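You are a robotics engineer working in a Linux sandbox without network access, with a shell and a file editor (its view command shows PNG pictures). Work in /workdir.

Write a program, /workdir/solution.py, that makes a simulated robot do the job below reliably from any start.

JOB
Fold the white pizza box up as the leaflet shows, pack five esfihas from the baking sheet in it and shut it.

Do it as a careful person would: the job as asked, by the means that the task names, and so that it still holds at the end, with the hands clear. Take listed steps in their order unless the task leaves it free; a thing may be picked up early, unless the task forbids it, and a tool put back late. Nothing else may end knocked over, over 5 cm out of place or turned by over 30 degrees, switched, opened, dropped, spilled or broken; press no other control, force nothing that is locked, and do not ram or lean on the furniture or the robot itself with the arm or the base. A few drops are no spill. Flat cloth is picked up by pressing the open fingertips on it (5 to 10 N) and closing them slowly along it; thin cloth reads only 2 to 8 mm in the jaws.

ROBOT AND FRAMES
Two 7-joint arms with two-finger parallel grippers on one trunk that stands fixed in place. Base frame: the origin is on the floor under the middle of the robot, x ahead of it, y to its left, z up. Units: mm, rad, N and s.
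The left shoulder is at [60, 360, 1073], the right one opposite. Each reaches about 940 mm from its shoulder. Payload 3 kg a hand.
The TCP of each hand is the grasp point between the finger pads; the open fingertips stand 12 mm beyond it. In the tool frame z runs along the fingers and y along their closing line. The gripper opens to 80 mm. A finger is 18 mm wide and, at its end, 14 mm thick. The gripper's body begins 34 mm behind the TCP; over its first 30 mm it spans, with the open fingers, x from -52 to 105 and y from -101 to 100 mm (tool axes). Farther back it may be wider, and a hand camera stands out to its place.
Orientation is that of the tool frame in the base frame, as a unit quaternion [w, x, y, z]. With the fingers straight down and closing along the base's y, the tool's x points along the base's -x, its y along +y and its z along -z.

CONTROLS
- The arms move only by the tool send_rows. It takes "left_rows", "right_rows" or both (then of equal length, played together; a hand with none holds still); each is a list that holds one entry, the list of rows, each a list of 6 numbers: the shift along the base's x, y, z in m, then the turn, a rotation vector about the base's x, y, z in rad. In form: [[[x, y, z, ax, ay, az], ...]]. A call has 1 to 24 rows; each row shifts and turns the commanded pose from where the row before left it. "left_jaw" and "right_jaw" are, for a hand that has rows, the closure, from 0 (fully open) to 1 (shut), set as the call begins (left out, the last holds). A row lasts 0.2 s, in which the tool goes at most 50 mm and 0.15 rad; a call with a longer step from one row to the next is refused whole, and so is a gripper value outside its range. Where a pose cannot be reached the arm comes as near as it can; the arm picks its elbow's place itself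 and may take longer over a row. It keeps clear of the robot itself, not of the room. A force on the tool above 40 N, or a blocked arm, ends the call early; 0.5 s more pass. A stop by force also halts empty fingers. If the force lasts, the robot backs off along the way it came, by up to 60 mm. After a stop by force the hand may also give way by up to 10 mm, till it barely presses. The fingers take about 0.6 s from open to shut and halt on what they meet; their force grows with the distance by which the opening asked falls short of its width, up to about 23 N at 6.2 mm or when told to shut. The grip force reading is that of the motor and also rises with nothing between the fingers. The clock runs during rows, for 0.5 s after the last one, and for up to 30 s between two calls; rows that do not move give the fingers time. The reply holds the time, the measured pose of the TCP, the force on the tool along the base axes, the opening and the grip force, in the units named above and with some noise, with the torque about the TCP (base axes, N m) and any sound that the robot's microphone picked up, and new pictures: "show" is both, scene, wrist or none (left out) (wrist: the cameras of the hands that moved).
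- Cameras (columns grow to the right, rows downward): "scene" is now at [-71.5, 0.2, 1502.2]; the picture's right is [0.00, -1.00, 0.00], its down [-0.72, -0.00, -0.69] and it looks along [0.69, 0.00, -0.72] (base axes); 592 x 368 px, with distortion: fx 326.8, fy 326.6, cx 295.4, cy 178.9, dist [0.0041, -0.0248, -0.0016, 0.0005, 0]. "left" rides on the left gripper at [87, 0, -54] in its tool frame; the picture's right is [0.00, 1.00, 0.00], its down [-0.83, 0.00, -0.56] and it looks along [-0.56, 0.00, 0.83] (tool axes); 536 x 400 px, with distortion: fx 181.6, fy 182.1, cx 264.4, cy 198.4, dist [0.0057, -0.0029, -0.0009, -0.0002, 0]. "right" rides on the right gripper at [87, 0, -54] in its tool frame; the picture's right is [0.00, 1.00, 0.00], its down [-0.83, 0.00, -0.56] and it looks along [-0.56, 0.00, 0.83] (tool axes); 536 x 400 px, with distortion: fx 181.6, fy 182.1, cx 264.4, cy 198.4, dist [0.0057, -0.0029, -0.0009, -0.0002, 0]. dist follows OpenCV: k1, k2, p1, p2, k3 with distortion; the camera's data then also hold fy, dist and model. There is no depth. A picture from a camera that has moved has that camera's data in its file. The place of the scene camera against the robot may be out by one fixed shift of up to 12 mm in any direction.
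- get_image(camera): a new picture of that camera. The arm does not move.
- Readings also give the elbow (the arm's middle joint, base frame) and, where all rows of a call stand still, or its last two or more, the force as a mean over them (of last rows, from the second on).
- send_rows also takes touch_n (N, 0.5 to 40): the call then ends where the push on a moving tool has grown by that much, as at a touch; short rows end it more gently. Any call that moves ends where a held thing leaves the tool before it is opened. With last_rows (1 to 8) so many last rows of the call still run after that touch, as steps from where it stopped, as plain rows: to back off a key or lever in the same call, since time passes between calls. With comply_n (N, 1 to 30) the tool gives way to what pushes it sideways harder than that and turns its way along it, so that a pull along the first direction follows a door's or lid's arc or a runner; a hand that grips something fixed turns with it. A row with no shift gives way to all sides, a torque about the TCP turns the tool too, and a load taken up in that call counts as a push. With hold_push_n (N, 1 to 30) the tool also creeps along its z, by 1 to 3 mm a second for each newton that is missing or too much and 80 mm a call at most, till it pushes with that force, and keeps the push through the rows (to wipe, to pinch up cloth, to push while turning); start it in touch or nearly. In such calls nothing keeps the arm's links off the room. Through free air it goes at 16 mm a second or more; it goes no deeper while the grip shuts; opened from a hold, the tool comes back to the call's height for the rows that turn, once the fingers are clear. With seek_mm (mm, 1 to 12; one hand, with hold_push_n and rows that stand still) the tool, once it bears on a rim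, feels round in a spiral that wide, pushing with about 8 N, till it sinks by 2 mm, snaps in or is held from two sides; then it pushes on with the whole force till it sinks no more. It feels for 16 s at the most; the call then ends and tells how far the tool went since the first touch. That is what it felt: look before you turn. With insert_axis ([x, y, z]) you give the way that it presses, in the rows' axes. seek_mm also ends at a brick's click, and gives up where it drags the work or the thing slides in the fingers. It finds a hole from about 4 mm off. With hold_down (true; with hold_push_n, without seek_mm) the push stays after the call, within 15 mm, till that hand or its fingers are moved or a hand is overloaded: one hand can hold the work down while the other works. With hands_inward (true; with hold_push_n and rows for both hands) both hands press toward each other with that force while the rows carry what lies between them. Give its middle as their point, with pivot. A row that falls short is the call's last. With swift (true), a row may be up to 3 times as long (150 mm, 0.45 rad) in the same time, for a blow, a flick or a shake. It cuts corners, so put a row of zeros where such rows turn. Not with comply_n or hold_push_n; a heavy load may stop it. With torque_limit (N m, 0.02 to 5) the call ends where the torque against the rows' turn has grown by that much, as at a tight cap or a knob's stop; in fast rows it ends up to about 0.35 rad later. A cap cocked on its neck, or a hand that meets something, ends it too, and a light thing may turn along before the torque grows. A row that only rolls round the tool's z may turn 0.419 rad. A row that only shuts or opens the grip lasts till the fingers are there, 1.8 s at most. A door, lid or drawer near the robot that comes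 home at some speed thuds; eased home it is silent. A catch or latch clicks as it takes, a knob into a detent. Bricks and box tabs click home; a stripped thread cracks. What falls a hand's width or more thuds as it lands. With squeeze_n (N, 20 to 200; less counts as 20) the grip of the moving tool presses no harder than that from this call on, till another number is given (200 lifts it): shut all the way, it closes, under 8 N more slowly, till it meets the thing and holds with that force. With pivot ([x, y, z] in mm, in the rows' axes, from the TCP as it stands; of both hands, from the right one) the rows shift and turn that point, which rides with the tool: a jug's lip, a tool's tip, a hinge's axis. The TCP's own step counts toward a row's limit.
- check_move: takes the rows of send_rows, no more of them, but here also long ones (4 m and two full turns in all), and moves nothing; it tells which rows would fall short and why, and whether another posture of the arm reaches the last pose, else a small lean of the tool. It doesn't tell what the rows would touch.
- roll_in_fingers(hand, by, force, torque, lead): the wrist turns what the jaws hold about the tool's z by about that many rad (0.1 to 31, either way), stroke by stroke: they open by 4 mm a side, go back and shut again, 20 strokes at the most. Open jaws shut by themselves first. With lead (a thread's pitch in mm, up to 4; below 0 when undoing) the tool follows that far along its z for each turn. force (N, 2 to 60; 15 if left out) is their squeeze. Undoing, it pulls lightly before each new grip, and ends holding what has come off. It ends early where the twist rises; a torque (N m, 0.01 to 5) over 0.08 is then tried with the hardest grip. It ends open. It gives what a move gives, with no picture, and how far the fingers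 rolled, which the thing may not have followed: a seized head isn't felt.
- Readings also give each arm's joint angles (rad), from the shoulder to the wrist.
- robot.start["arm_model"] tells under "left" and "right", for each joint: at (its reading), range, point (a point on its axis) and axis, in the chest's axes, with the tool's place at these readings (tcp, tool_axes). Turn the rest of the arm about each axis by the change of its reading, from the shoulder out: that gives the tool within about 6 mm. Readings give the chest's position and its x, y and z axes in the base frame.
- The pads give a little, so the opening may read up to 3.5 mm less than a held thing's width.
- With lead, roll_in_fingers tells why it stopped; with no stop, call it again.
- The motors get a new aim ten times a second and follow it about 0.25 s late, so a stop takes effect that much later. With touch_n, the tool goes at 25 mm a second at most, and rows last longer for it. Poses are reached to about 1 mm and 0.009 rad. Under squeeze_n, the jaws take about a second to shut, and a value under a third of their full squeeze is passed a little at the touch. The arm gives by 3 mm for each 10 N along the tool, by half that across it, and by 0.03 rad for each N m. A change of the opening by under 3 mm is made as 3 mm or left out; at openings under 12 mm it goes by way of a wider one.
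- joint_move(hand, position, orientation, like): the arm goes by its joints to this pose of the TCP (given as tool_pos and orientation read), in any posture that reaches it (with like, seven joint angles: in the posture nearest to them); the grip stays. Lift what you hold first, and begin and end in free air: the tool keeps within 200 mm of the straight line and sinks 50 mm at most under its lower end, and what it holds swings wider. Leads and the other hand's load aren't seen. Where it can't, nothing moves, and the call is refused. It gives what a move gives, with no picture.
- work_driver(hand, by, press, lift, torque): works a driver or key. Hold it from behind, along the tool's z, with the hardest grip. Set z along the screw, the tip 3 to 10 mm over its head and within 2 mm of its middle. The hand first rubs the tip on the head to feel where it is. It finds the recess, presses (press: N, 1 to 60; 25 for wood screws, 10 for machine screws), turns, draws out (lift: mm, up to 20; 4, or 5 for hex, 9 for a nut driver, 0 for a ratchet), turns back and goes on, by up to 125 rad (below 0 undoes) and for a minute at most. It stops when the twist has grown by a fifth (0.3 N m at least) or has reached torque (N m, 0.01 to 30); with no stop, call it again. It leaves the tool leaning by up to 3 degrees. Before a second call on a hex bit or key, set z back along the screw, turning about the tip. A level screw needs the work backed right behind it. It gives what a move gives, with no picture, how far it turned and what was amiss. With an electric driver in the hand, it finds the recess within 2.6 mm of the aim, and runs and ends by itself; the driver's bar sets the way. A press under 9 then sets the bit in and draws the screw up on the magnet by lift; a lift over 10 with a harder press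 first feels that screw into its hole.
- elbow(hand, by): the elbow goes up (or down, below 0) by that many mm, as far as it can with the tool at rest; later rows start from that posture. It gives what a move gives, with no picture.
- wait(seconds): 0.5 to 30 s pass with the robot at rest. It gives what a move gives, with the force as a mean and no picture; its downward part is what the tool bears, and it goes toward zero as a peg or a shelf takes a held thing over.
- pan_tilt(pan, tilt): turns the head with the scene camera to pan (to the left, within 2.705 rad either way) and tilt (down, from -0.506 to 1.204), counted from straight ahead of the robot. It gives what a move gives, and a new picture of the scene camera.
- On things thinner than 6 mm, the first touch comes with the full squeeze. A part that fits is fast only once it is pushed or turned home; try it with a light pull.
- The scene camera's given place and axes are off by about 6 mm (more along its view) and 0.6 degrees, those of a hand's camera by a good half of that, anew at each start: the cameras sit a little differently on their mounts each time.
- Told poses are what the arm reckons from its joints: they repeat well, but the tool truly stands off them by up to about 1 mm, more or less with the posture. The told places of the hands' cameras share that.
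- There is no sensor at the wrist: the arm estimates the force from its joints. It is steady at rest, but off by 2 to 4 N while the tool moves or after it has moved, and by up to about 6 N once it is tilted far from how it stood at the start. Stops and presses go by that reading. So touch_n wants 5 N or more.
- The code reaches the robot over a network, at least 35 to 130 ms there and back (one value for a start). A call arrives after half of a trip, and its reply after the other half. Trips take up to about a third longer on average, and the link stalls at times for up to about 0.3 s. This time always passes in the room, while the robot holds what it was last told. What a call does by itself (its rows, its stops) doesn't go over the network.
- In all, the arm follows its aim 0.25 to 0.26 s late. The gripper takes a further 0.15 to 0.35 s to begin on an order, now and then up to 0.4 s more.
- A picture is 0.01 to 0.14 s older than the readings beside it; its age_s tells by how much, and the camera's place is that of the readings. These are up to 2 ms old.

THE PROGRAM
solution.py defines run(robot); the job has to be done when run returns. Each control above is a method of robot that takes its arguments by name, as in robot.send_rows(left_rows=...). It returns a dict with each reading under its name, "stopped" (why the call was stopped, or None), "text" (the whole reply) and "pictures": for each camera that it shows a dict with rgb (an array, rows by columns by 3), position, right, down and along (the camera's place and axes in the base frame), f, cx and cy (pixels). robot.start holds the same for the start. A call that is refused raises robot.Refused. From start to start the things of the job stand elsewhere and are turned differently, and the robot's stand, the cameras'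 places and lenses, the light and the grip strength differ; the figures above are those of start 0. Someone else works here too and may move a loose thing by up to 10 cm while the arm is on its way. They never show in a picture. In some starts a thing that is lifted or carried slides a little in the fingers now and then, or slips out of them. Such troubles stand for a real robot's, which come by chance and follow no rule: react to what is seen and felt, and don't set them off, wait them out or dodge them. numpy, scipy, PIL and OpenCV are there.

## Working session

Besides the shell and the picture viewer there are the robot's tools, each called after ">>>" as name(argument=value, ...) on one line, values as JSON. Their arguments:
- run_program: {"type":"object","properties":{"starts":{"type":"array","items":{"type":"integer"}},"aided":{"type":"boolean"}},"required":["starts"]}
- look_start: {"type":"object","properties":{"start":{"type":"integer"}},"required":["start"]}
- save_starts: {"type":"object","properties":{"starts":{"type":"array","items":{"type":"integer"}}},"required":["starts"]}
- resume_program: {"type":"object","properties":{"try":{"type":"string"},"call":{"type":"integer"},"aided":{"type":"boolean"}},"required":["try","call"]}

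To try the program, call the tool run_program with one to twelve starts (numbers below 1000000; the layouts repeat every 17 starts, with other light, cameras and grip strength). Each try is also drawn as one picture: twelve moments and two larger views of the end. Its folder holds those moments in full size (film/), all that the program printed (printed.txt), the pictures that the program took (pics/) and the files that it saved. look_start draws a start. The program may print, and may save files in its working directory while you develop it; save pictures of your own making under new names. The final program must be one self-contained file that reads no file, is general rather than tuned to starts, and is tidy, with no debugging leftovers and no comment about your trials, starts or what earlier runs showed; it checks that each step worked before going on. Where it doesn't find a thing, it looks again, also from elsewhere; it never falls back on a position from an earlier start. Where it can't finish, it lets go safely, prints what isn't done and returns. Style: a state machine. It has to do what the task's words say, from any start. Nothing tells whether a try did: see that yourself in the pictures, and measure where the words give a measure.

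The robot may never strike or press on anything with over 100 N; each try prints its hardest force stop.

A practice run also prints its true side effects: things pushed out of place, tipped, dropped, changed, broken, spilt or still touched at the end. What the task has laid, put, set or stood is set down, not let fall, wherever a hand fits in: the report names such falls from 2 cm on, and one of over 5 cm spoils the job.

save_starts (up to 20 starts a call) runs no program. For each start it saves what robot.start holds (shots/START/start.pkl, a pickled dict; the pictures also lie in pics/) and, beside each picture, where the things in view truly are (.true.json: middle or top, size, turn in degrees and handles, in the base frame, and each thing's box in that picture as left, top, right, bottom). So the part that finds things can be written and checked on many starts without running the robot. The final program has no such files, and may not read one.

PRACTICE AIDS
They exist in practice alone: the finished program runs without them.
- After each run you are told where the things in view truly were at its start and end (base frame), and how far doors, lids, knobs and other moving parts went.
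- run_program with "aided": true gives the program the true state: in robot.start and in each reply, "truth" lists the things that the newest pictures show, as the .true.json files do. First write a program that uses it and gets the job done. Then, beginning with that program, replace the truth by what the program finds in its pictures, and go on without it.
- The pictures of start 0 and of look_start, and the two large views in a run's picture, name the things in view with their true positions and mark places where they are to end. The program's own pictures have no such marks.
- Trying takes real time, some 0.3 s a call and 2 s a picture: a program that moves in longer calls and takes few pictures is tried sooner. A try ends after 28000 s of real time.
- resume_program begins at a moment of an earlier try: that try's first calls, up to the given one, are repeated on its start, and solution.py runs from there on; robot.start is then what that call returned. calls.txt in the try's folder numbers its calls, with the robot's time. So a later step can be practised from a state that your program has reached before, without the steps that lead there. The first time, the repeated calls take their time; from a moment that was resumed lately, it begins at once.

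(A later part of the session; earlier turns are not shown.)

>>> run_program(starts=[103,120,104,105,106,107,108,109,111,113,116,117], aided=true)

```text
start 103: the program ran to its end; ended at 128 s after 40 calls; force stops 0; side effects: esfiha box right side is still touched; check towel is still touched; picture: runs/077_start103/film.png
truly, at the start (base frame, mm): white pizza box middle [642.0, 258.0, 745.0], turned -32.0 degrees; esfiha middle [672.0, -180.0, 753.0], turned 145.0 degrees; white pizza box inside top [643.0, 259.0, 747.0], turned -32.0 degrees; esfiha middle [556.0, -63.0, 753.0], turned -135.0 degrees; esfiha middle [614.0, -122.0, 753.0], turned 5.0 degrees; esfiha middle [524.0, -150.0, 753.0], turned -65.0 degrees; esfiha middle [584.0, -211.0, 753.0], turned 75.0 degrees; baking sheet middle [584.0, -151.0, 745.0], turned -135.0 degrees; white pizza box front wall middle [578.0, 153.0, 745.0], turned to -0.0 degrees (shut 90.0, open 0.0); white pizza box wall top middle [566.0, 133.0, 745.0], turned to -0.0 degrees (shut 90.0, open 0.0); white pizza box inner wall middle [553.0, 113.0, 745.0], turned to -0.0 degrees (shut 90.0, open 0.0); white pizza box left front ear middle [478.0, 213.0, 742.0], turned to 0.2 degrees (shut 90.0, open 0.0); white pizza box left side middle [543.0, 319.0, 742.0], turned to 0.1 degrees (shut 90.0, open 0.0); white pizza box right front ear middle [677.0, 91.0, 748.0], turned to -0.0 degrees (shut 90.0, open 0.0); white pizza box right side middle [742.0, 196.0, 748.0], turned to -0.0 degrees (shut 90.0, open 0.0); white pizza box back wall middle [706.0, 362.0, 745.0], turned to 0.0 degrees (shut 90.0, open 0.0)
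truly, at the end (base frame, mm): white pizza box middle [595.0, 275.0, 743.0], turned -44.0 degrees; esfiha middle [672.0, -180.0, 753.0], turned 145.0 degrees; white pizza box inside top [597.0, 277.0, 745.0], turned -44.0 degrees; esfiha middle [556.0, -63.0, 753.0], turned -135.0 degrees; esfiha middle [614.0, -122.0, 753.0], turned 5.0 degrees; esfiha middle [524.0, -150.0, 753.0], turned -65.0 degrees; esfiha middle [584.0, -211.0, 753.0], turned 75.0 degrees; checked towel middle [853.0, 270.0, 761.0], its own corners [[806.0, 363.0, 747.0], [870.0, 381.0, 755.0], [971.0, 278.0, 742.0], [751.0, 217.0, 762.0]], 23% lying open; white pizza box right front ear middle [594.0, 105.0, 742.0], turned to 1.4 degrees (shut 90.0, open 0.0); white pizza box right side middle [680.0, 194.0, 743.0], turned to -0.1 degrees (shut 90.0, open 0.0); white pizza box right lid wing middle [841.0, 375.0, 751.0], turned to -0.8 degrees (shut 90.0, open 0.0); white pizza box right back ear middle [764.0, 282.0, 745.0], turned to -1.2 degrees (shut 90.0, open 0.0); white pizza box front wall middle [511.0, 187.0, 742.0], turned to 1.2 degrees (shut 90.0, open 0.0); white pizza box wall top middle [494.0, 170.0, 742.0], turned to 0.2 degrees (shut 90.0, open 0.0); white pizza box inner wall middle [478.0, 153.0, 742.0], turned to 0.0 degrees (shut 90.0, open 0.0); white pizza box lid middle [761.0, 448.0, 751.0], turned to 0.0 degrees (shut 90.0, open 0.0)
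truly, parts that move: white pizza box front wall turns from 90 (shut) to 0 (open) degrees: -0 at the start, -0 to 4.9 on the way, 1.2 at the end; white pizza box wall top turns from 90 (shut) to 0 (open) degrees: -0 at the start, -0 to 0.2 on the way, 0.2 at the end; white pizza box inner wall turns from 90 (shut) to 0 (open) degrees: -0 at the start, -0 to -0 on the way, 0 at the end; white pizza box left front ear turns from 90 (shut) to 0 (open) degrees: 0.2 at the start, 0.2 to 1.3 on the way, 0.9 at the end; white pizza box left side turns from 90 (shut) to 0 (open) degrees: 0.1 at the start, 0.1 to 0.3 on the way, 0.3 at the end; white pizza box right front ear turns from 90 (shut) to 0 (open) degrees: -0 at the start, -0 to 5 on the way, 1.4 at the end; white pizza box right side turns from 90 (shut) to 0 (open) degrees: -0 at the start, -0.4 to 0.1 on the way, -0.1 at the end; white pizza box back wall turns from 90 (shut) to 0 (open) degrees: 0 at the start, -0.5 to 3.1 on the way, 3.1 at the end
late True towel [863.2 286.5 770. ] [670.8 383.2 770. ] [163.1 168.   29.4]
167 2; 217 6; 267 28; stopped in row 1 (left hand): the arm was blocked; the commanded pose is now the measured one

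start 120: the program ran to its end; ended at 108 s after 36 calls; force stops 0; side effects: none; picture: runs/077_start120/film.png
truly, at the start (base frame, mm): white pizza box middle [642.0, 258.0, 746.0], turned -32.0 degrees; esfiha middle [672.0, -180.0, 753.0], turned 145.0 degrees; white pizza box inside top [643.0, 259.0, 747.0], turned -32.0 degrees; esfiha middle [556.0, -63.0, 753.0], turned -135.0 degrees; esfiha middle [614.0, -122.0, 753.0], turned 5.0 degrees; esfiha middle [524.0, -150.0, 753.0], turned -65.0 degrees; esfiha middle [584.0, -211.0, 753.0], turned 75.0 degrees; white pizza box front wall middle [578.0, 154.0, 745.0], turned to -0.0 degrees (shut 90.0, open 0.0); white pizza box wall top middle [566.0, 133.0, 745.0], turned to -0.0 degrees (shut 90.0, open 0.0); white pizza box inner wall middle [553.0, 113.0, 745.0], turned to -0.0 degrees (shut 90.0, open 0.0); white pizza box right front ear middle [677.0, 91.0, 749.0], turned to -0.0 degrees (shut 90.0, open 0.0); white pizza box right side middle [742.0, 196.0, 749.0], turned to -0.0 degrees (shut 90.0, open 0.0); white pizza box left front ear middle [478.0, 213.0, 742.0], turned to 0.2 degrees (shut 90.0, open 0.0); white pizza box left side middle [543.0, 319.0, 742.0], turned to 0.1 degrees (shut 90.0, open 0.0); white pizza box back wall middle [706.0, 362.0, 746.0], turned to 0.0 degrees (shut 90.0, open 0.0); white pizza box right back ear middle [805.0, 300.0, 749.0], turned to -0.0 degrees (shut 90.0, open 0.0)
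truly, at the end (base frame, mm): white pizza box middle [666.0, 272.0, 746.0], turned -39.0 degrees; esfiha middle [672.0, -180.0, 753.0], turned 145.0 degrees; white pizza box inside top [667.0, 274.0, 747.0], turned -39.0 degrees; esfiha middle [556.0, -63.0, 753.0], turned -135.0 degrees; esfiha middle [614.0, -122.0, 753.0], turned 5.0 degrees; esfiha middle [524.0, -150.0, 753.0], turned -65.0 degrees; esfiha middle [584.0, -211.0, 753.0], turned 75.0 degrees; white pizza box right front ear middle [680.0, 102.0, 745.0], turned to 1.3 degrees (shut 90.0, open 0.0); checked towel middle [887.0, 293.0, 763.0], its own corners [[858.0, 380.0, 748.0], [937.0, 359.0, 743.0], [931.0, 365.0, 742.0], [820.0, 248.0, 741.0]], 19% lying open; white pizza box right side middle [758.0, 199.0, 748.0], turned to -0.1 degrees (shut 90.0, open 0.0); white pizza box right back ear middle [833.0, 294.0, 751.0], turned to -0.2 degrees (shut 90.0, open 0.0); white pizza box front wall middle [590.0, 177.0, 743.0], turned to 1.2 degrees (shut 90.0, open 0.0); white pizza box wall top middle [575.0, 158.0, 743.0], turned to 0.1 degrees (shut 90.0, open 0.0); white pizza box inner wall middle [560.0, 140.0, 743.0], turned to 0.0 degrees (shut 90.0, open 0.0); white pizza box right lid wing middle [902.0, 394.0, 754.0], turned to -0.4 degrees (shut 90.0, open 0.0); white pizza box back wall middle [743.0, 368.0, 749.0], turned to 1.5 degrees (shut 90.0, open 0.0)
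truly, parts that move: white pizza box front wall turns from 90 (shut) to 0 (open) degrees: -0 at the start, -0 to 3.5 on the way, 1.2 at the end; white pizza box wall top turns from 90 (shut) to 0 (open) degrees: -0 at the start, -0 to 0.1 on the way, 0.1 at the end; white pizza box inner wall turns from 90 (shut) to 0 (open) degrees: -0 at the start, -0 to -0 on the way, 0 at the end; white pizza box right front ear turns from 90 (shut) to 0 (open) degrees: -0 at the start, -0 to 3.5 on the way, 1.3 at the end; white pizza box right side turns from 90 (shut) to 0 (open) degrees: -0 at the start, -0.2 to -0 on the way, -0.1 at the end; white pizza box left front ear turns from 90 (shut) to 0 (open) degrees: 0.2 at the start, 0.2 to 1.1 on the way, 1.1 at the end; white pizza box left side turns from 90 (shut) to 0 (open) degrees: 0.1 at the start, 0.1 to 0.1 on the way, 0.1 at the end; white pizza box back wall turns from 90 (shut) to 0 (open) degrees: 0 at the start, 0 to 5.7 on the way, 1.5 at the end
late False towel [867.7 283.9 770. ] [866.1 294.1 770. ] [170.9 149.4  30. ]
149 2; 199 2; 249 14; 289 28; home F [-1.5 -1.2  1.6]
the right hand fell short of its aim

start 104: the program ran to its end; ended at 664 s after 179 calls; force stops 0; side effects: esfiha box right side is still touched; picture: runs/077_start104/film.png
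truly, at the start (base frame, mm): white pizza box middle [666.0, 277.0, 741.0], turned -21.0 degrees; esfiha middle [669.0, -135.0, 753.0], turned -162.0 degrees; white pizza box inside top [666.0, 278.0, 743.0], turned -21.0 degrees; esfiha middle [601.0, -187.0, 753.0], turned -22.0 degrees; esfiha middle [751.0, -178.0, 753.0], turned 128.0 degrees; esfiha middle [621.0, -278.0, 753.0], turned 48.0 degrees; esfiha middle [686.0, -228.0, 753.0], turned -92.0 degrees; white pizza box front wall middle [623.0, 162.0, 741.0], turned to -0.0 degrees (shut 90.0, open 0.0); white pizza box left side middle [556.0, 318.0, 741.0], turned to 0.0 degrees (shut 90.0, open 0.0); white pizza box wall top middle [614.0, 140.0, 741.0], turned to 0.0 degrees (shut 90.0, open 0.0); white pizza box right side middle [776.0, 235.0, 741.0], turned to 0.0 degrees (shut 90.0, open 0.0); baking sheet middle [661.0, -194.0, 745.0], turned 128.0 degrees; white pizza box inner wall middle [606.0, 118.0, 741.0], turned to 0.0 degrees (shut 90.0, open 0.0); white pizza box left front ear middle [513.0, 202.0, 741.0], turned to 0.0 degrees (shut 90.0, open 0.0); white pizza box back wall middle [709.0, 391.0, 741.0], turned to 0.0 degrees (shut 90.0, open 0.0); white pizza box right front ear middle [732.0, 120.0, 741.0], turned to 0.0 degrees (shut 90.0, open 0.0)
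truly, at the end (base frame, mm): white pizza box middle [575.0, 218.0, 741.0], turned 45.0 degrees; esfiha middle [669.0, -135.0, 753.0], turned -162.0 degrees; white pizza box inside top [574.0, 219.0, 743.0], turned 45.0 degrees; esfiha middle [601.0, -187.0, 753.0], turned -22.0 degrees; esfiha middle [751.0, -178.0, 753.0], turned 128.0 degrees; esfiha middle [621.0, -278.0, 753.0], turned 48.0 degrees; esfiha middle [686.0, -228.0, 753.0], turned -92.0 degrees; white pizza box right back ear middle [558.0, 339.0, 762.0], turned to 88.7 degrees (shut 90.0, open 0.0); white pizza box right side middle [644.0, 285.0, 762.0], turned to 89.7 degrees (shut 90.0, open 0.0); white pizza box back wall middle [489.0, 305.0, 742.0], turned to 0.2 degrees (shut 90.0, open 0.0); white pizza box left side middle [505.0, 149.0, 762.0], turned to 87.5 degrees (shut 90.0, open 0.0); white pizza box right front ear middle [695.0, 197.0, 762.0], turned to 88.7 degrees (shut 90.0, open 0.0); white pizza box left front ear middle [589.0, 58.0, 762.0], turned to -10.1 degrees (shut 90.0, open 0.0); white pizza box right lid wing middle [482.0, 466.0, 742.0], turned to 0.5 degrees (shut 90.0, open 0.0); white pizza box front wall middle [661.0, 130.0, 742.0], turned to 0.0 degrees (shut 90.0, open 0.0); white pizza box wall top middle [677.0, 113.0, 742.0], turned to 0.1 degrees (shut 90.0, open 0.0)
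truly, parts that move: white pizza box front wall turns from 90 (shut) to 0 (open) degrees: -0 at the start, -0.1 to 0.3 on the way, 0 at the end; white pizza box left side turns from 90 (shut) to 0 (open) degrees: 0 at the start, 0 to 147.8 on the way, 87.5 at the end; white pizza box wall top turns from 90 (shut) to 0 (open) degrees: 0 at the start, 0 to 0.2 on the way, 0.1 at the end; white pizza box right side turns from 90 (shut) to 0 (open) degrees: 0 at the start, 0 to 113.1 on the way, 89.7 at the end; white pizza box inner wall turns from 90 (shut) to 0 (open) degrees: 0 at the start, 0 to 0 on the way, -0 at the end; white pizza box left front ear turns from 90 (shut) to 0 (open) degrees: 0 at the start, -26.2 to 0 on the way, -10.1 at the end; white pizza box back wall turns from 90 (shut) to 0 (open) degrees: 0 at the start, -2.9 to 0.3 on the way, 0.2 at the end; white pizza box right front ear turns from 90 (shut) to 0 (open) degrees: 0 at the start, 0 to 168 on the way, 88.7 at the end
near_ears: the right hand fell short of its aim
near_ears: the right hand fell short of its aim
near_ears: the right hand fell short of its aim
SETBACK near_ears 179 the right hand fell short of its aim

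start 105: the simulator could not run this start; take another

start 106: the simulator could not run this start; take another

start 107: the program ran to its end; ended at 1097 s after 367 calls; force stops 1, the hardest at 40 N; side effects: none; picture: runs/077_start107/film.png
truly, at the start (base frame, mm): white pizza box middle [672.0, 242.0, 741.0], turned -11.0 degrees; esfiha middle [669.0, -146.0, 753.0], turned -81.0 degrees; white pizza box inside top [672.0, 244.0, 743.0], turned -11.0 degrees; esfiha middle [578.0, -123.0, 753.0], turned -11.0 degrees; esfiha middle [615.0, -208.0, 753.0], turned 59.0 degrees; esfiha middle [723.0, -84.0, 753.0], turned 139.0 degrees; esfiha middle [634.0, -58.0, 753.0], turned -151.0 degrees; white pizza box left side middle [557.0, 264.0, 741.0], turned to 0.0 degrees (shut 90.0, open 0.0); white pizza box left back ear middle [580.0, 383.0, 741.0], turned to 0.0 degrees (shut 90.0, open 0.0); white pizza box left front ear middle [534.0, 142.0, 741.0], turned to 0.0 degrees (shut 90.0, open 0.0); white pizza box back wall middle [695.0, 362.0, 741.0], turned to -0.0 degrees (shut 90.0, open 0.0); white pizza box front wall middle [649.0, 122.0, 741.0], turned to -0.0 degrees (shut 90.0, open 0.0); white pizza box wall top middle [645.0, 98.0, 741.0], turned to 0.0 degrees (shut 90.0, open 0.0); baking sheet middle [638.0, -118.0, 745.0], turned 139.0 degrees; white pizza box inner wall middle [641.0, 75.0, 741.0], turned to 0.0 degrees (shut 90.0, open 0.0); white pizza box left lid wing middle [611.0, 500.0, 741.0], turned to 0.0 degrees (shut 90.0, open 0.0)
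truly, at the end (base frame, mm): white pizza box inside top [567.0, 162.0, 743.0], turned 1.0 degrees; white pizza box wall top middle [568.0, 62.0, 783.0], turned to 81.4 degrees (shut 90.0, open 0.0); white pizza box left front ear middle [497.0, 61.0, 762.0], turned to 89.5 degrees (shut 90.0, open 0.0); white pizza box front wall middle [568.0, 59.0, 762.0], turned to 89.3 degrees (shut 90.0, open 0.0); white pizza box inner wall middle [568.0, 66.0, 763.0], turned to 97.5 degrees (shut 90.0, open 0.0); white pizza box lid flap middle [568.0, 69.0, 760.0], turned to 88.4 degrees (shut 90.0, open 0.0); white pizza box back wall middle [566.0, 262.0, 762.0], turned to 90.0 degrees (shut 90.0, open 0.0); white pizza box lid middle [567.0, 166.0, 779.0], turned to 91.9 degrees (shut 90.0, open 0.0); baking sheet middle [638.0, -118.0, 745.0], turned 139.0 degrees; white pizza box left lid wing middle [477.0, 162.0, 763.0], turned to 96.3 degrees (shut 90.0, open 0.0); white pizza box left side middle [471.0, 160.0, 762.0], turned to 89.3 degrees (shut 90.0, open 0.0); white pizza box right side middle [664.0, 162.0, 762.0], turned to 89.2 degrees (shut 90.0, open 0.0); leaflet middle [926.0, -45.0, 873.0], turned -97.0 degrees; checked towel middle [924.0, 350.0, 760.0], its own corners [[879.0, 442.0, 742.0], [947.0, 456.0, 741.0], [1000.0, 414.0, 742.0], [867.0, 261.0, 766.0]], 21% lying open
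truly, parts that move: white pizza box left side turns from 90 (shut) to 0 (open) degrees: 0 at the start, 0 to 142.6 on the way, 89.3 at the end; white pizza box left back ear turns from 90 (shut) to 0 (open) degrees: 0 at the start, -13.1 to 172 on the way, 92.6 at the end; white pizza box left front ear turns from 90 (shut) to 0 (open) degrees: 0 at the start, -12.8 to 170.4 on the way, 89.5 at the end; white pizza box back wall turns from 90 (shut) to 0 (open) degrees: -0 at the start, -3 to 90.7 on the way, 90 at the end; white pizza box front wall turns from 90 (shut) to 0 (open) degrees: -0 at the start, -0 to 91.7 on the way, 89.3 at the end; white pizza box wall top turns from 90 (shut) to 0 (open) degrees: 0 at the start, 0 to 98.4 on the way, 81.4 at the end; white pizza box inner wall turns from 90 (shut) to 0 (open) degrees: 0 at the start, 0 to 109.9 on the way, 97.5 at the end; white pizza box left lid wing turns from 90 (shut) to 0 (open) degrees: 0 at the start, 0 to 172 on the way, 96.3 at the end
raise_lid: the right hand fell short of its aim
pack: stopped in row 3 (right hand): the force on the tool passed its limit at 40 N (the readings are from after the stop); the commanded pose is now the measured one

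start 108: the program ran to its end; ended at 1063 s after 336 calls; force stops 0; side effects: none; picture: runs/077_start108/film.png
truly, at the start (base frame, mm): white pizza box middle [612.0, 224.0, 741.0], turned -18.0 degrees; esfiha middle [609.0, -199.0, 753.0], turned 63.0 degrees; white pizza box inside top [613.0, 225.0, 743.0], turned -18.0 degrees; esfiha middle [529.0, -217.0, 753.0], turned -77.0 degrees; esfiha middle [669.0, -272.0, 753.0], turned 133.0 degrees; esfiha middle [689.0, -181.0, 753.0], turned -157.0 degrees; esfiha middle [585.0, -291.0, 753.0], turned -7.0 degrees; white pizza box front wall middle [575.0, 107.0, 741.0], turned to -0.0 degrees (shut 90.0, open 0.0); white pizza box left front ear middle [463.0, 142.0, 741.0], turned to 0.0 degrees (shut 90.0, open 0.0); white pizza box wall top middle [567.0, 85.0, 741.0], turned to 0.0 degrees (shut 90.0, open 0.0); white pizza box inner wall middle [560.0, 62.0, 741.0], turned to 0.0 degrees (shut 90.0, open 0.0); white pizza box left side middle [501.0, 260.0, 741.0], turned to 0.0 degrees (shut 90.0, open 0.0); white pizza box right front ear middle [686.0, 70.0, 741.0], turned to 0.0 degrees (shut 90.0, open 0.0); white pizza box right side middle [724.0, 188.0, 741.0], turned to 0.0 degrees (shut 90.0, open 0.0); baking sheet middle [618.0, -240.0, 745.0], turned -77.0 degrees; white pizza box left back ear middle [538.0, 375.0, 741.0], turned to 0.0 degrees (shut 90.0, open 0.0)
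truly, at the end (base frame, mm): white pizza box middle [564.0, 145.0, 741.0], turned 0.0 degrees; white pizza box inside top [564.0, 147.0, 743.0], turned 0.0 degrees; white pizza box wall top middle [565.0, 47.0, 783.0], turned to 81.1 degrees (shut 90.0, open 0.0); white pizza box left front ear middle [493.0, 47.0, 762.0], turned to 89.5 degrees (shut 90.0, open 0.0); white pizza box front wall middle [565.0, 44.0, 762.0], turned to 89.3 degrees (shut 90.0, open 0.0); white pizza box inner wall middle [565.0, 51.0, 763.0], turned to 97.8 degrees (shut 90.0, open 0.0); white pizza box back wall middle [564.0, 247.0, 762.0], turned to 90.2 degrees (shut 90.0, open 0.0); white pizza box lid middle [564.0, 150.0, 779.0], turned to 91.8 degrees (shut 90.0, open 0.0); white pizza box left lid wing middle [474.0, 148.0, 763.0], turned to 95.9 degrees (shut 90.0, open 0.0); white pizza box left side middle [467.0, 145.0, 762.0], turned to 89.2 degrees (shut 90.0, open 0.0); white pizza box right side middle [661.0, 146.0, 762.0], turned to 89.2 degrees (shut 90.0, open 0.0); baking sheet middle [618.0, -240.0, 745.0], turned -77.0 degrees; checked towel middle [924.0, 250.0, 760.0], its own corners [[879.0, 342.0, 742.0], [947.0, 356.0, 741.0], [1000.0, 314.0, 742.0], [866.0, 161.0, 766.0]], 21% lying open
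truly, parts that move: white pizza box front wall turns from 90 (shut) to 0 (open) degrees: -0 at the start, -0 to 91.7 on the way, 89.3 at the end; white pizza box left front ear turns from 90 (shut) to 0 (open) degrees: 0 at the start, -7.5 to 169 on the way, 89.5 at the end; white pizza box wall top turns from 90 (shut) to 0 (open) degrees: 0 at the start, 0 to 98.3 on the way, 81.1 at the end; white pizza box inner wall turns from 90 (shut) to 0 (open) degrees: 0 at the start, 0 to 116.9 on the way, 97.8 at the end; white pizza box left side turns from 90 (shut) to 0 (open) degrees: 0 at the start, 0 to 140 on the way, 89.2 at the end; white pizza box right front ear turns from 90 (shut) to 0 (open) degrees: 0 at the start, 0 to 170.9 on the way, 89.5 at the end; white pizza box right side turns from 90 (shut) to 0 (open) degrees: 0 at the start, 0 to 114.7 on the way, 89.2 at the end; white pizza box left back ear turns from 90 (shut) to 0 (open) degrees: 0 at the start, -7.7 to 172 on the way, 90.4 at the end

start 109: the program ran to its end; ended at 512 s after 153 calls; force stops 0; side effects: esfiha box right side is still touched; picture: runs/077_start109/film.png
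truly, at the start (base frame, mm): white pizza box middle [628.0, 279.0, 741.0], turned 29.0 degrees; esfiha middle [751.0, -60.0, 753.0], turned -156.0 degrees; white pizza box inside top [627.0, 280.0, 743.0], turned 29.0 degrees; esfiha middle [742.0, -145.0, 753.0], turned 64.0 degrees; esfiha middle [663.0, -93.0, 753.0], turned 134.0 degrees; esfiha middle [654.0, -175.0, 753.0], turned -6.0 degrees; esfiha middle [672.0, -12.0, 753.0], turned -86.0 degrees; baking sheet middle [705.0, -98.0, 745.0], turned -6.0 degrees; white pizza box left side middle [525.0, 223.0, 741.0], turned to 0.0 degrees (shut 90.0, open 0.0); white pizza box front wall middle [686.0, 172.0, 741.0], turned to -0.0 degrees (shut 90.0, open 0.0); white pizza box wall top middle [698.0, 151.0, 741.0], turned to 0.0 degrees (shut 90.0, open 0.0); white pizza box left front ear middle [585.0, 114.0, 741.0], turned to 0.0 degrees (shut 90.0, open 0.0); white pizza box back wall middle [569.0, 386.0, 741.0], turned to -0.0 degrees (shut 90.0, open 0.0); white pizza box right side middle [730.0, 335.0, 741.0], turned to 0.0 degrees (shut 90.0, open 0.0); white pizza box inner wall middle [709.0, 130.0, 741.0], turned to 0.0 degrees (shut 90.0, open 0.0); white pizza box left back ear middle [467.0, 329.0, 741.0], turned to 0.0 degrees (shut 90.0, open 0.0)
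truly, at the end (base frame, mm): white pizza box middle [579.0, 273.0, 763.0], turned 46.0 degrees; esfiha middle [751.0, -60.0, 753.0], turned -156.0 degrees; white pizza box inside top [578.0, 274.0, 764.0], turned 46.0 degrees; esfiha middle [742.0, -145.0, 753.0], turned 64.0 degrees; esfiha middle [663.0, -93.0, 753.0], turned 134.0 degrees; esfiha middle [654.0, -175.0, 753.0], turned -6.0 degrees; esfiha middle [672.0, -12.0, 753.0], turned -86.0 degrees; white pizza box right back ear middle [558.0, 393.0, 804.0], turned to 89.1 degrees (shut 90.0, open 0.0); white pizza box right side middle [645.0, 340.0, 804.0], turned to 77.2 degrees (shut 90.0, open 0.0); white pizza box inner wall middle [700.0, 154.0, 763.0], turned to 0.0 degrees (shut 90.0, open 0.0); white pizza box wall top middle [683.0, 171.0, 763.0], turned to 0.1 degrees (shut 90.0, open 0.0); white pizza box front wall middle [666.0, 187.0, 763.0], turned to 0.2 degrees (shut 90.0, open 0.0); white pizza box left front ear middle [595.0, 149.0, 770.0], turned to 90.1 degrees (shut 90.0, open 0.0); white pizza box back wall middle [492.0, 359.0, 762.0], turned to -2.3 degrees (shut 90.0, open 0.0); white pizza box right front ear middle [696.0, 254.0, 804.0], turned to 92.6 degrees (shut 90.0, open 0.0); white pizza box left back ear middle [453.0, 285.0, 770.0], turned to 90.0 degrees (shut 90.0, open 0.0)
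truly, parts that move: white pizza box left side turns from 90 (shut) to 0 (open) degrees: 0 at the start, 0 to 142.4 on the way, 81.7 at the end; white pizza box front wall turns from 90 (shut) to 0 (open) degrees: -0 at the start, -0 to 0.6 on the way, 0.2 at the end; white pizza box wall top turns from 90 (shut) to 0 (open) degrees: 0 at the start, 0 to 0.2 on the way, 0.1 at the end; white pizza box left front ear turns from 90 (shut) to 0 (open) degrees: 0 at the start, -12 to 170.5 on the way, 90.1 at the end; white pizza box back wall turns from 90 (shut) to 0 (open) degrees: -0 at the start, -3.1 to 0.3 on the way, -2.3 at the end; white pizza box right side turns from 90 (shut) to 0 (open) degrees: 0 at the start, 0 to 115 on the way, 77.2 at the end; white pizza box inner wall turns from 90 (shut) to 0 (open) degrees: 0 at the start, 0 to 0 on the way, 0 at the end; white pizza box left back ear turns from 90 (shut) to 0 (open) degrees: 0 at the start, -12.3 to 169.9 on the way, 90 at the end
front_wall: the right hand fell short of its aim
front_wall: the right hand fell short of its aim
front_wall: the right hand fell short of its aim
SETBACK front_wall 153 the right hand fell short of its aim

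start 111: the program ran to its end; ended at 956 s after 327 calls; force stops 0; side effects: none; picture: runs/077_start111/film.png
truly, at the start (base frame, mm): white pizza box middle [606.0, 286.0, 741.0], turned -12.0 degrees; esfiha middle [567.0, -173.0, 753.0], turned -34.0 degrees; white pizza box inside top [606.0, 288.0, 743.0], turned -12.0 degrees; esfiha middle [550.0, -82.0, 753.0], turned -104.0 degrees; esfiha middle [709.0, -123.0, 753.0], turned 176.0 degrees; esfiha middle [650.0, -195.0, 753.0], turned 106.0 degrees; esfiha middle [630.0, -103.0, 753.0], turned 36.0 degrees; white pizza box left side middle [491.0, 310.0, 741.0], turned to 0.0 degrees (shut 90.0, open 0.0); white pizza box right side middle [720.0, 262.0, 741.0], turned to 0.0 degrees (shut 90.0, open 0.0); white pizza box front wall middle [581.0, 166.0, 741.0], turned to -0.0 degrees (shut 90.0, open 0.0); white pizza box back wall middle [631.0, 406.0, 741.0], turned to -0.0 degrees (shut 90.0, open 0.0); white pizza box wall top middle [576.0, 143.0, 741.0], turned to 0.0 degrees (shut 90.0, open 0.0); white pizza box left front ear middle [466.0, 189.0, 741.0], turned to 0.0 degrees (shut 90.0, open 0.0); white pizza box inner wall middle [571.0, 120.0, 741.0], turned to 0.0 degrees (shut 90.0, open 0.0); white pizza box left back ear middle [516.0, 429.0, 741.0], turned to 0.0 degrees (shut 90.0, open 0.0); white pizza box right front ear middle [695.0, 141.0, 741.0], turned to 0.0 degrees (shut 90.0, open 0.0)
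truly, at the end (base frame, mm): white pizza box middle [518.0, 140.0, 741.0], turned -1.0 degrees; white pizza box inside top [518.0, 141.0, 743.0], turned -1.0 degrees; white pizza box wall top middle [516.0, 41.0, 783.0], turned to 79.7 degrees (shut 90.0, open 0.0); white pizza box left front ear middle [445.0, 42.0, 762.0], turned to 89.5 degrees (shut 90.0, open 0.0); white pizza box front wall middle [516.0, 38.0, 762.0], turned to 89.4 degrees (shut 90.0, open 0.0); white pizza box inner wall middle [516.0, 45.0, 764.0], turned to 99.1 degrees (shut 90.0, open 0.0); white pizza box lid flap middle [516.0, 48.0, 761.0], turned to 89.2 degrees (shut 90.0, open 0.0); white pizza box back wall middle [519.0, 241.0, 762.0], turned to 90.3 degrees (shut 90.0, open 0.0); white pizza box lid middle [518.0, 144.0, 780.0], turned to 91.1 degrees (shut 90.0, open 0.0); white pizza box left lid wing middle [427.0, 143.0, 764.0], turned to 96.1 degrees (shut 90.0, open 0.0); white pizza box left side middle [421.0, 141.0, 762.0], turned to 89.1 degrees (shut 90.0, open 0.0); baking sheet middle [619.0, -143.0, 745.0], turned -104.0 degrees; white pizza box right side middle [614.0, 138.0, 762.0], turned to 89.1 degrees (shut 90.0, open 0.0); checked towel middle [874.0, 350.0, 759.0], its own corners [[829.0, 442.0, 742.0], [897.0, 456.0, 741.0], [950.0, 414.0, 742.0], [813.0, 261.0, 766.0]], 21% lying open; leaflet middle [925.0, 9.0, 873.0], turned -101.0 degrees
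truly, parts that move: white pizza box left side turns from 90 (shut) to 0 (open) degrees: 0 at the start, 0 to 140.9 on the way, 89.1 at the end; white pizza box right side turns from 90 (shut) to 0 (open) degrees: 0 at the start, 0 to 115.8 on the way, 89.1 at the end; white pizza box front wall turns from 90 (shut) to 0 (open) degrees: -0 at the start, -0 to 91.7 on the way, 89.4 at the end; white pizza box back wall turns from 90 (shut) to 0 (open) degrees: -0 at the start, -2.9 to 90.7 on the way, 90.3 at the end; white pizza box wall top turns from 90 (shut) to 0 (open) degrees: 0 at the start, 0 to 98.4 on the way, 79.7 at the end; white pizza box left front ear turns from 90 (shut) to 0 (open) degrees: 0 at the start, -9.4 to 171.5 on the way, 89.5 at the end; white pizza box inner wall turns from 90 (shut) to 0 (open) degrees: 0 at the start, 0 to 118.6 on the way, 99.1 at the end; white pizza box left back ear turns from 90 (shut) to 0 (open) degrees: 0 at the start, -9.7 to 171.7 on the way, 90.7 at the end

start 113: the program ran to its end; ended at 533 s after 148 calls; force stops 0; side effects: esfiha box right side is still touched; picture: runs/077_start113/film.png
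truly, at the start (base frame, mm): white pizza box middle [641.0, 198.0, 741.0], turned -13.0 degrees; esfiha middle [586.0, -130.0, 753.0], turned -46.0 degrees; white pizza box inside top [642.0, 200.0, 743.0], turned -13.0 degrees; esfiha middle [569.0, -221.0, 753.0], turned 24.0 degrees; esfiha middle [648.0, -201.0, 753.0], turned -116.0 degrees; esfiha middle [670.0, -109.0, 753.0], turned 174.0 degrees; esfiha middle [728.0, -181.0, 753.0], turned 104.0 degrees; white pizza box left side middle [527.0, 224.0, 741.0], turned to 0.0 degrees (shut 90.0, open 0.0); white pizza box back wall middle [668.0, 318.0, 741.0], turned to 0.0 degrees (shut 90.0, open 0.0); white pizza box front wall middle [614.0, 79.0, 741.0], turned to -0.0 degrees (shut 90.0, open 0.0); white pizza box left back ear middle [554.0, 343.0, 741.0], turned to 0.0 degrees (shut 90.0, open 0.0); white pizza box left front ear middle [500.0, 103.0, 741.0], turned to 0.0 degrees (shut 90.0, open 0.0); white pizza box wall top middle [609.0, 56.0, 741.0], turned to 0.0 degrees (shut 90.0, open 0.0); baking sheet middle [638.0, -160.0, 745.0], turned 104.0 degrees; white pizza box right side middle [756.0, 173.0, 741.0], turned to 0.0 degrees (shut 90.0, open 0.0); white pizza box inner wall middle [604.0, 33.0, 741.0], turned to 0.0 degrees (shut 90.0, open 0.0)
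truly, at the end (base frame, mm): white pizza box middle [572.0, 213.0, 742.0], turned 46.0 degrees; esfiha middle [586.0, -130.0, 753.0], turned -46.0 degrees; white pizza box inside top [571.0, 214.0, 743.0], turned 46.0 degrees; esfiha middle [569.0, -221.0, 753.0], turned 24.0 degrees; esfiha middle [648.0, -201.0, 753.0], turned -116.0 degrees; esfiha middle [670.0, -109.0, 753.0], turned 174.0 degrees; esfiha middle [728.0, -181.0, 753.0], turned 104.0 degrees; white pizza box right back ear middle [553.0, 335.0, 762.0], turned to 87.7 degrees (shut 90.0, open 0.0); white pizza box right side middle [640.0, 282.0, 762.0], turned to 89.9 degrees (shut 90.0, open 0.0); white pizza box back wall middle [485.0, 299.0, 742.0], turned to 0.3 degrees (shut 90.0, open 0.0); white pizza box left side middle [504.0, 143.0, 762.0], turned to 87.0 degrees (shut 90.0, open 0.0); white pizza box right front ear middle [693.0, 195.0, 762.0], turned to 88.4 degrees (shut 90.0, open 0.0); white pizza box left front ear middle [590.0, 54.0, 762.0], turned to -9.1 degrees (shut 90.0, open 0.0); white pizza box right lid wing middle [475.0, 460.0, 742.0], turned to 0.5 degrees (shut 90.0, open 0.0); white pizza box front wall middle [660.0, 128.0, 742.0], turned to 0.1 degrees (shut 90.0, open 0.0); white pizza box wall top middle [677.0, 111.0, 742.0], turned to 0.1 degrees (shut 90.0, open 0.0)
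truly, parts that move: white pizza box left side turns from 90 (shut) to 0 (open) degrees: 0 at the start, 0 to 146.7 on the way, 87 at the end; white pizza box back wall turns from 90 (shut) to 0 (open) degrees: 0 at the start, -2.9 to 0.3 on the way, 0.3 at the end; white pizza box front wall turns from 90 (shut) to 0 (open) degrees: -0 at the start, -0 to 0.3 on the way, 0.1 at the end; white pizza box left back ear turns from 90 (shut) to 0 (open) degrees: 0 at the start, -24 to 0 on the way, -9.2 at the end; white pizza box left front ear turns from 90 (shut) to 0 (open) degrees: 0 at the start, -23.6 to 0 on the way, -9.1 at the end; white pizza box wall top turns from 90 (shut) to 0 (open) degrees: 0 at the start, 0 to 0.2 on the way, 0.1 at the end; white pizza box right side turns from 90 (shut) to 0 (open) degrees: 0 at the start, 0 to 105.2 on the way, 89.9 at the end; white pizza box inner wall turns from 90 (shut) to 0 (open) degrees: 0 at the start, 0 to 0 on the way, 0 at the end
near_ears: the right hand fell short of its aim
near_ears: the right hand fell short of its aim
near_ears: the right hand fell short of its aim
SETBACK near_ears 148 the right hand fell short of its aim

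start 116: the program ran to its end; ended at 1079 s after 339 calls; force stops 0; side effects: none; picture: runs/077_start116/film.png
truly, at the start (base frame, mm): white pizza box middle [628.0, 175.0, 741.0], turned -18.0 degrees; esfiha middle [594.0, -188.0, 753.0], turned -42.0 degrees; white pizza box inside top [628.0, 177.0, 743.0], turned -18.0 degrees; esfiha middle [583.0, -280.0, 753.0], turned 28.0 degrees; esfiha middle [661.0, -254.0, 753.0], turned -112.0 degrees; esfiha middle [739.0, -228.0, 753.0], turned 108.0 degrees; esfiha middle [676.0, -161.0, 753.0], turned 178.0 degrees; white pizza box left side middle [516.0, 211.0, 741.0], turned to 0.0 degrees (shut 90.0, open 0.0); white pizza box left front ear middle [478.0, 94.0, 741.0], turned to 0.0 degrees (shut 90.0, open 0.0); white pizza box front wall middle [590.0, 59.0, 741.0], turned to -0.0 degrees (shut 90.0, open 0.0); white pizza box left back ear middle [555.0, 327.0, 741.0], turned to 0.0 degrees (shut 90.0, open 0.0); white pizza box wall top middle [582.0, 36.0, 741.0], turned to 0.0 degrees (shut 90.0, open 0.0); white pizza box inner wall middle [575.0, 14.0, 741.0], turned to 0.0 degrees (shut 90.0, open 0.0); baking sheet middle [648.0, -214.0, 745.0], turned 108.0 degrees; white pizza box back wall middle [666.0, 291.0, 741.0], turned to -0.0 degrees (shut 90.0, open 0.0); white pizza box right side middle [739.0, 138.0, 741.0], turned to 0.0 degrees (shut 90.0, open 0.0)
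truly, at the end (base frame, mm): white pizza box middle [563.0, 147.0, 741.0], turned 1.0 degrees; white pizza box inside top [563.0, 149.0, 743.0], turned 1.0 degrees; white pizza box wall top middle [564.0, 48.0, 783.0], turned to 81.8 degrees (shut 90.0, open 0.0); white pizza box left front ear middle [493.0, 48.0, 762.0], turned to 89.5 degrees (shut 90.0, open 0.0); white pizza box front wall middle [564.0, 45.0, 762.0], turned to 89.3 degrees (shut 90.0, open 0.0); white pizza box inner wall middle [564.0, 52.0, 763.0], turned to 97.1 degrees (shut 90.0, open 0.0); white pizza box lid flap middle [564.0, 56.0, 761.0], turned to 86.2 degrees (shut 90.0, open 0.0); white pizza box back wall middle [562.0, 249.0, 762.0], turned to 87.9 degrees (shut 90.0, open 0.0); white pizza box left back ear middle [488.0, 244.0, 762.0], turned to 91.0 degrees (shut 90.0, open 0.0); white pizza box lid middle [563.0, 153.0, 780.0], turned to 93.5 degrees (shut 90.0, open 0.0); white pizza box left side middle [466.0, 146.0, 762.0], turned to 89.2 degrees (shut 90.0, open 0.0); white pizza box left lid wing middle [473.0, 150.0, 764.0], turned to 96.3 degrees (shut 90.0, open 0.0); white pizza box right side middle [660.0, 148.0, 762.0], turned to 89.2 degrees (shut 90.0, open 0.0); baking sheet middle [648.0, -214.0, 745.0], turned 108.0 degrees; checked towel middle [924.0, 250.0, 760.0], its own corners [[879.0, 342.0, 742.0], [947.0, 356.0, 741.0], [1000.0, 314.0, 742.0], [867.0, 161.0, 766.0]], 21% lying open
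truly, parts that move: white pizza box left side turns from 90 (shut) to 0 (open) degrees: 0 at the start, 0 to 143.3 on the way, 89.2 at the end; white pizza box left front ear turns from 90 (shut) to 0 (open) degrees: 0 at the start, -14.7 to 170.7 on the way, 89.5 at the end; white pizza box front wall turns from 90 (shut) to 0 (open) degrees: -0 at the start, -0 to 90.9 on the way, 89.3 at the end; white pizza box left back ear turns from 90 (shut) to 0 (open) degrees: 0 at the start, -15 to 172 on the way, 91 at the end; white pizza box wall top turns from 90 (shut) to 0 (open) degrees: 0 at the start, 0 to 98.1 on the way, 81.8 at the end; white pizza box inner wall turns from 90 (shut) to 0 (open) degrees: 0 at the start, 0 to 111.1 on the way, 97.1 at the end; white pizza box back wall turns from 90 (shut) to 0 (open) degrees: -0 at the start, -2.9 to 90.7 on the way, 87.9 at the end; white pizza box right side turns from 90 (shut) to 0 (open) degrees: 0 at the start, 0 to 114.8 on the way, 89.2 at the end

start 117: the simulator could not run this start; take another
```

```bash
cd /workdir; ls runs | grep 077; for r in 104 107 108 109 111 113 116; do echo == $r; grep -E "^(CRUTCH|LOOKFAIL|SETBACK)|UNWIND" runs/077_start$r/log.txt | cut -c1-170 | awk '{printf "%s; ", $0} END{print ""}' | cut -c1-900; done; grep -B7 -m1 "^SETBACK" runs/077_start104/log.txt | cut -c1-230;  grep -B4 -m1 "^SETBACK" runs/077_start109/log.txt | cut -c1-230
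```

```text
077_start103
077_start104
077_start105
077_start106
077_start107
077_start108
077_start109
077_start111
077_start113
077_start116
077_start117
077_start120
== 104
CRUTCH pose; SETBACK near_ears the right hand fell short of its aim JL [-0.1  0.6  0.1  2.2 -0.2  0.4 -0.6] JR [ 0.5  0.6  0.4  1.7 -0.4  0.6  0.2]; SETBACK near_ears the right hand fell short of its aim JL [-0.1  0.6  0.1  2.2 -0.2  0.4 -0.6] JR [ 0.5  0.6  0.4  1.7 -0.3  0.7  0.2]; CRUTCH far side; SETBACK near_ears the right hand fell short of its aim JL [-0.1  0.6  0.1  2.2 -0.2  0.4 -0.6] JR [ 0.5  0.6  0.3  1.7 -0.3  0.7  0.2]; SETBACK near_ears the right hand fell short of its aim JL [-0.1  0.6  0.1  2.2 -0.2  0.4 -0.6] JR [ 0.5  0.6  0.3  1.7 -0.3  0.7  0.2]; 
== 107
SETBACK raise_lid the right hand fell short of its aim JL [-0.4  0.6 -0.2  1.7  0.8  1.5 -1. ] JR [ 0.9  0.8 -0.1  1.8  0.1  0.6  0.7]; CRUTCH lid; SETBACK pack stopped in row 3 (right hand): the force on the tool passed its limit at 40 N (the readings are from after the stop); the commanded pose is now the measured ; 
== 108
CRUTCH pose; 
== 109
SETBACK front_wall the right hand fell short of its aim JL [-0.2  0.5  0.2  2.2 -0.2  0.4 -0.7] JR [ 0.4  1.5  0.6  0.4  0.1  1.3 -0.3]; SETBACK front_wall the right hand fell short of its aim JL [-0.2  0.5  0.2  2.2 -0.2  0.4 -0.7] JR [ 0.4  1.5  0.6  0.5  0.   1.2 -0.3]; CRUTCH far side; SETBACK front_wall the right hand fell short of its aim JL [-0.2  0.5  0.2  2.2 -0.2  0.4 -0.7] JR [ 0.4  1.5  0.6  0.5  0.   1.2 -0.3]; SETBACK front_wall the right hand fell short of its aim JL [-0.2  0.5  0.1  2.2 -0.2  0.5 -0.7] JR [ 0.3  1.5  0.6  0.5  0.   1.2 -0.3]; 
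== 111
CRUTCH pose; 
== 113
SETBACK near_ears the right hand fell short of its aim JL [-0.1  0.6  0.1  2.2 -0.1  0.4 -0.6] JR [ 0.5  0.6  0.3  1.7 -0.3  0.7  0.1]; SETBACK near_ears the right hand fell short of its aim JL [-0.   0.6  0.1  2.2 -0.1  0.3 -0.6] JR [ 0.5  0.6  0.3  1.7 -0.2  0.7  0.1]; SETBACK near_ears the right hand fell short of its aim JL [-0.   0.6  0.1  2.2 -0.1  0.4 -0.6] JR [ 0.5  0.6  0.3  1.7 -0.2  0.7  0.1]; SETBACK near_ears the right hand fell short of its aim JL [-0.   0.6  0.1  2.2 -0.1  0.4 -0.6] JR [ 0.5  0.6  0.3  1.7 -0.2  0.7  0.1]; 
== 116
CRUTCH near wing; 
  101 near_ears:1426 R[-80 -34  23] F[-4  1  8] g0.0/12 | NS=136  
  102 near_ears:1426 R[-79 -34  22] F[-3  0 10] g0.0/12 | NS=138 NFE=-3 NBE=-3  
  103 near_ears:1426 R[-79 -34  21] F[-2  0 13] g0.0/12 | NS=140 NFE=-6 NBE=-6  
  104 near_ears:1427 R[-124  -35   81] F[-1  2  1] g0.0/13 | NS=80 NFE=-0 NBE=-0  
  105 hover:1017 R[-65 -50 150] F[-1  0 -1] g80.0/0 |   
LOOK 106 err [-0.1 -0.1 -0.   0.5] agr 0.82 n1 3s NS 80/80 
  107 fold_ear:1386 R[-74 -37 147] F[ 1  1 -1] g0.0/15 |   
SETBACK near_ears the right hand fell short of its aim JL [-0.1  0.6  0.1  2.2 -0.2  0.4 -0.6] JR [ 0.5  0.6  0.4  1.7 -0.4  0.6  0.2]
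  99 front_wall:1458 R[ -10 -182   92] F[ 0 -1  0] g79.4/0 |   
  100 ease:1103 L[94 58  7] F[0 0 0] g2.6/34 | box 574 275 743 y46 t0  
  101 front_wall:1462 L[90 56 48] F[0 0 0] g2.6/34 | FS=77 box 574 273 763 y45 t13  
  102 front_wall:1464 R[ -12 -182   73] F[ 0 -2  0] g79.4/0 |   
SETBACK front_wall the right hand fell short of its aim JL [-0.2  0.5  0.2  2.2 -0.2  0.4 -0.7] JR [ 0.4  1.5  0.6  0.4  0.1  1.3 -0.3]
```

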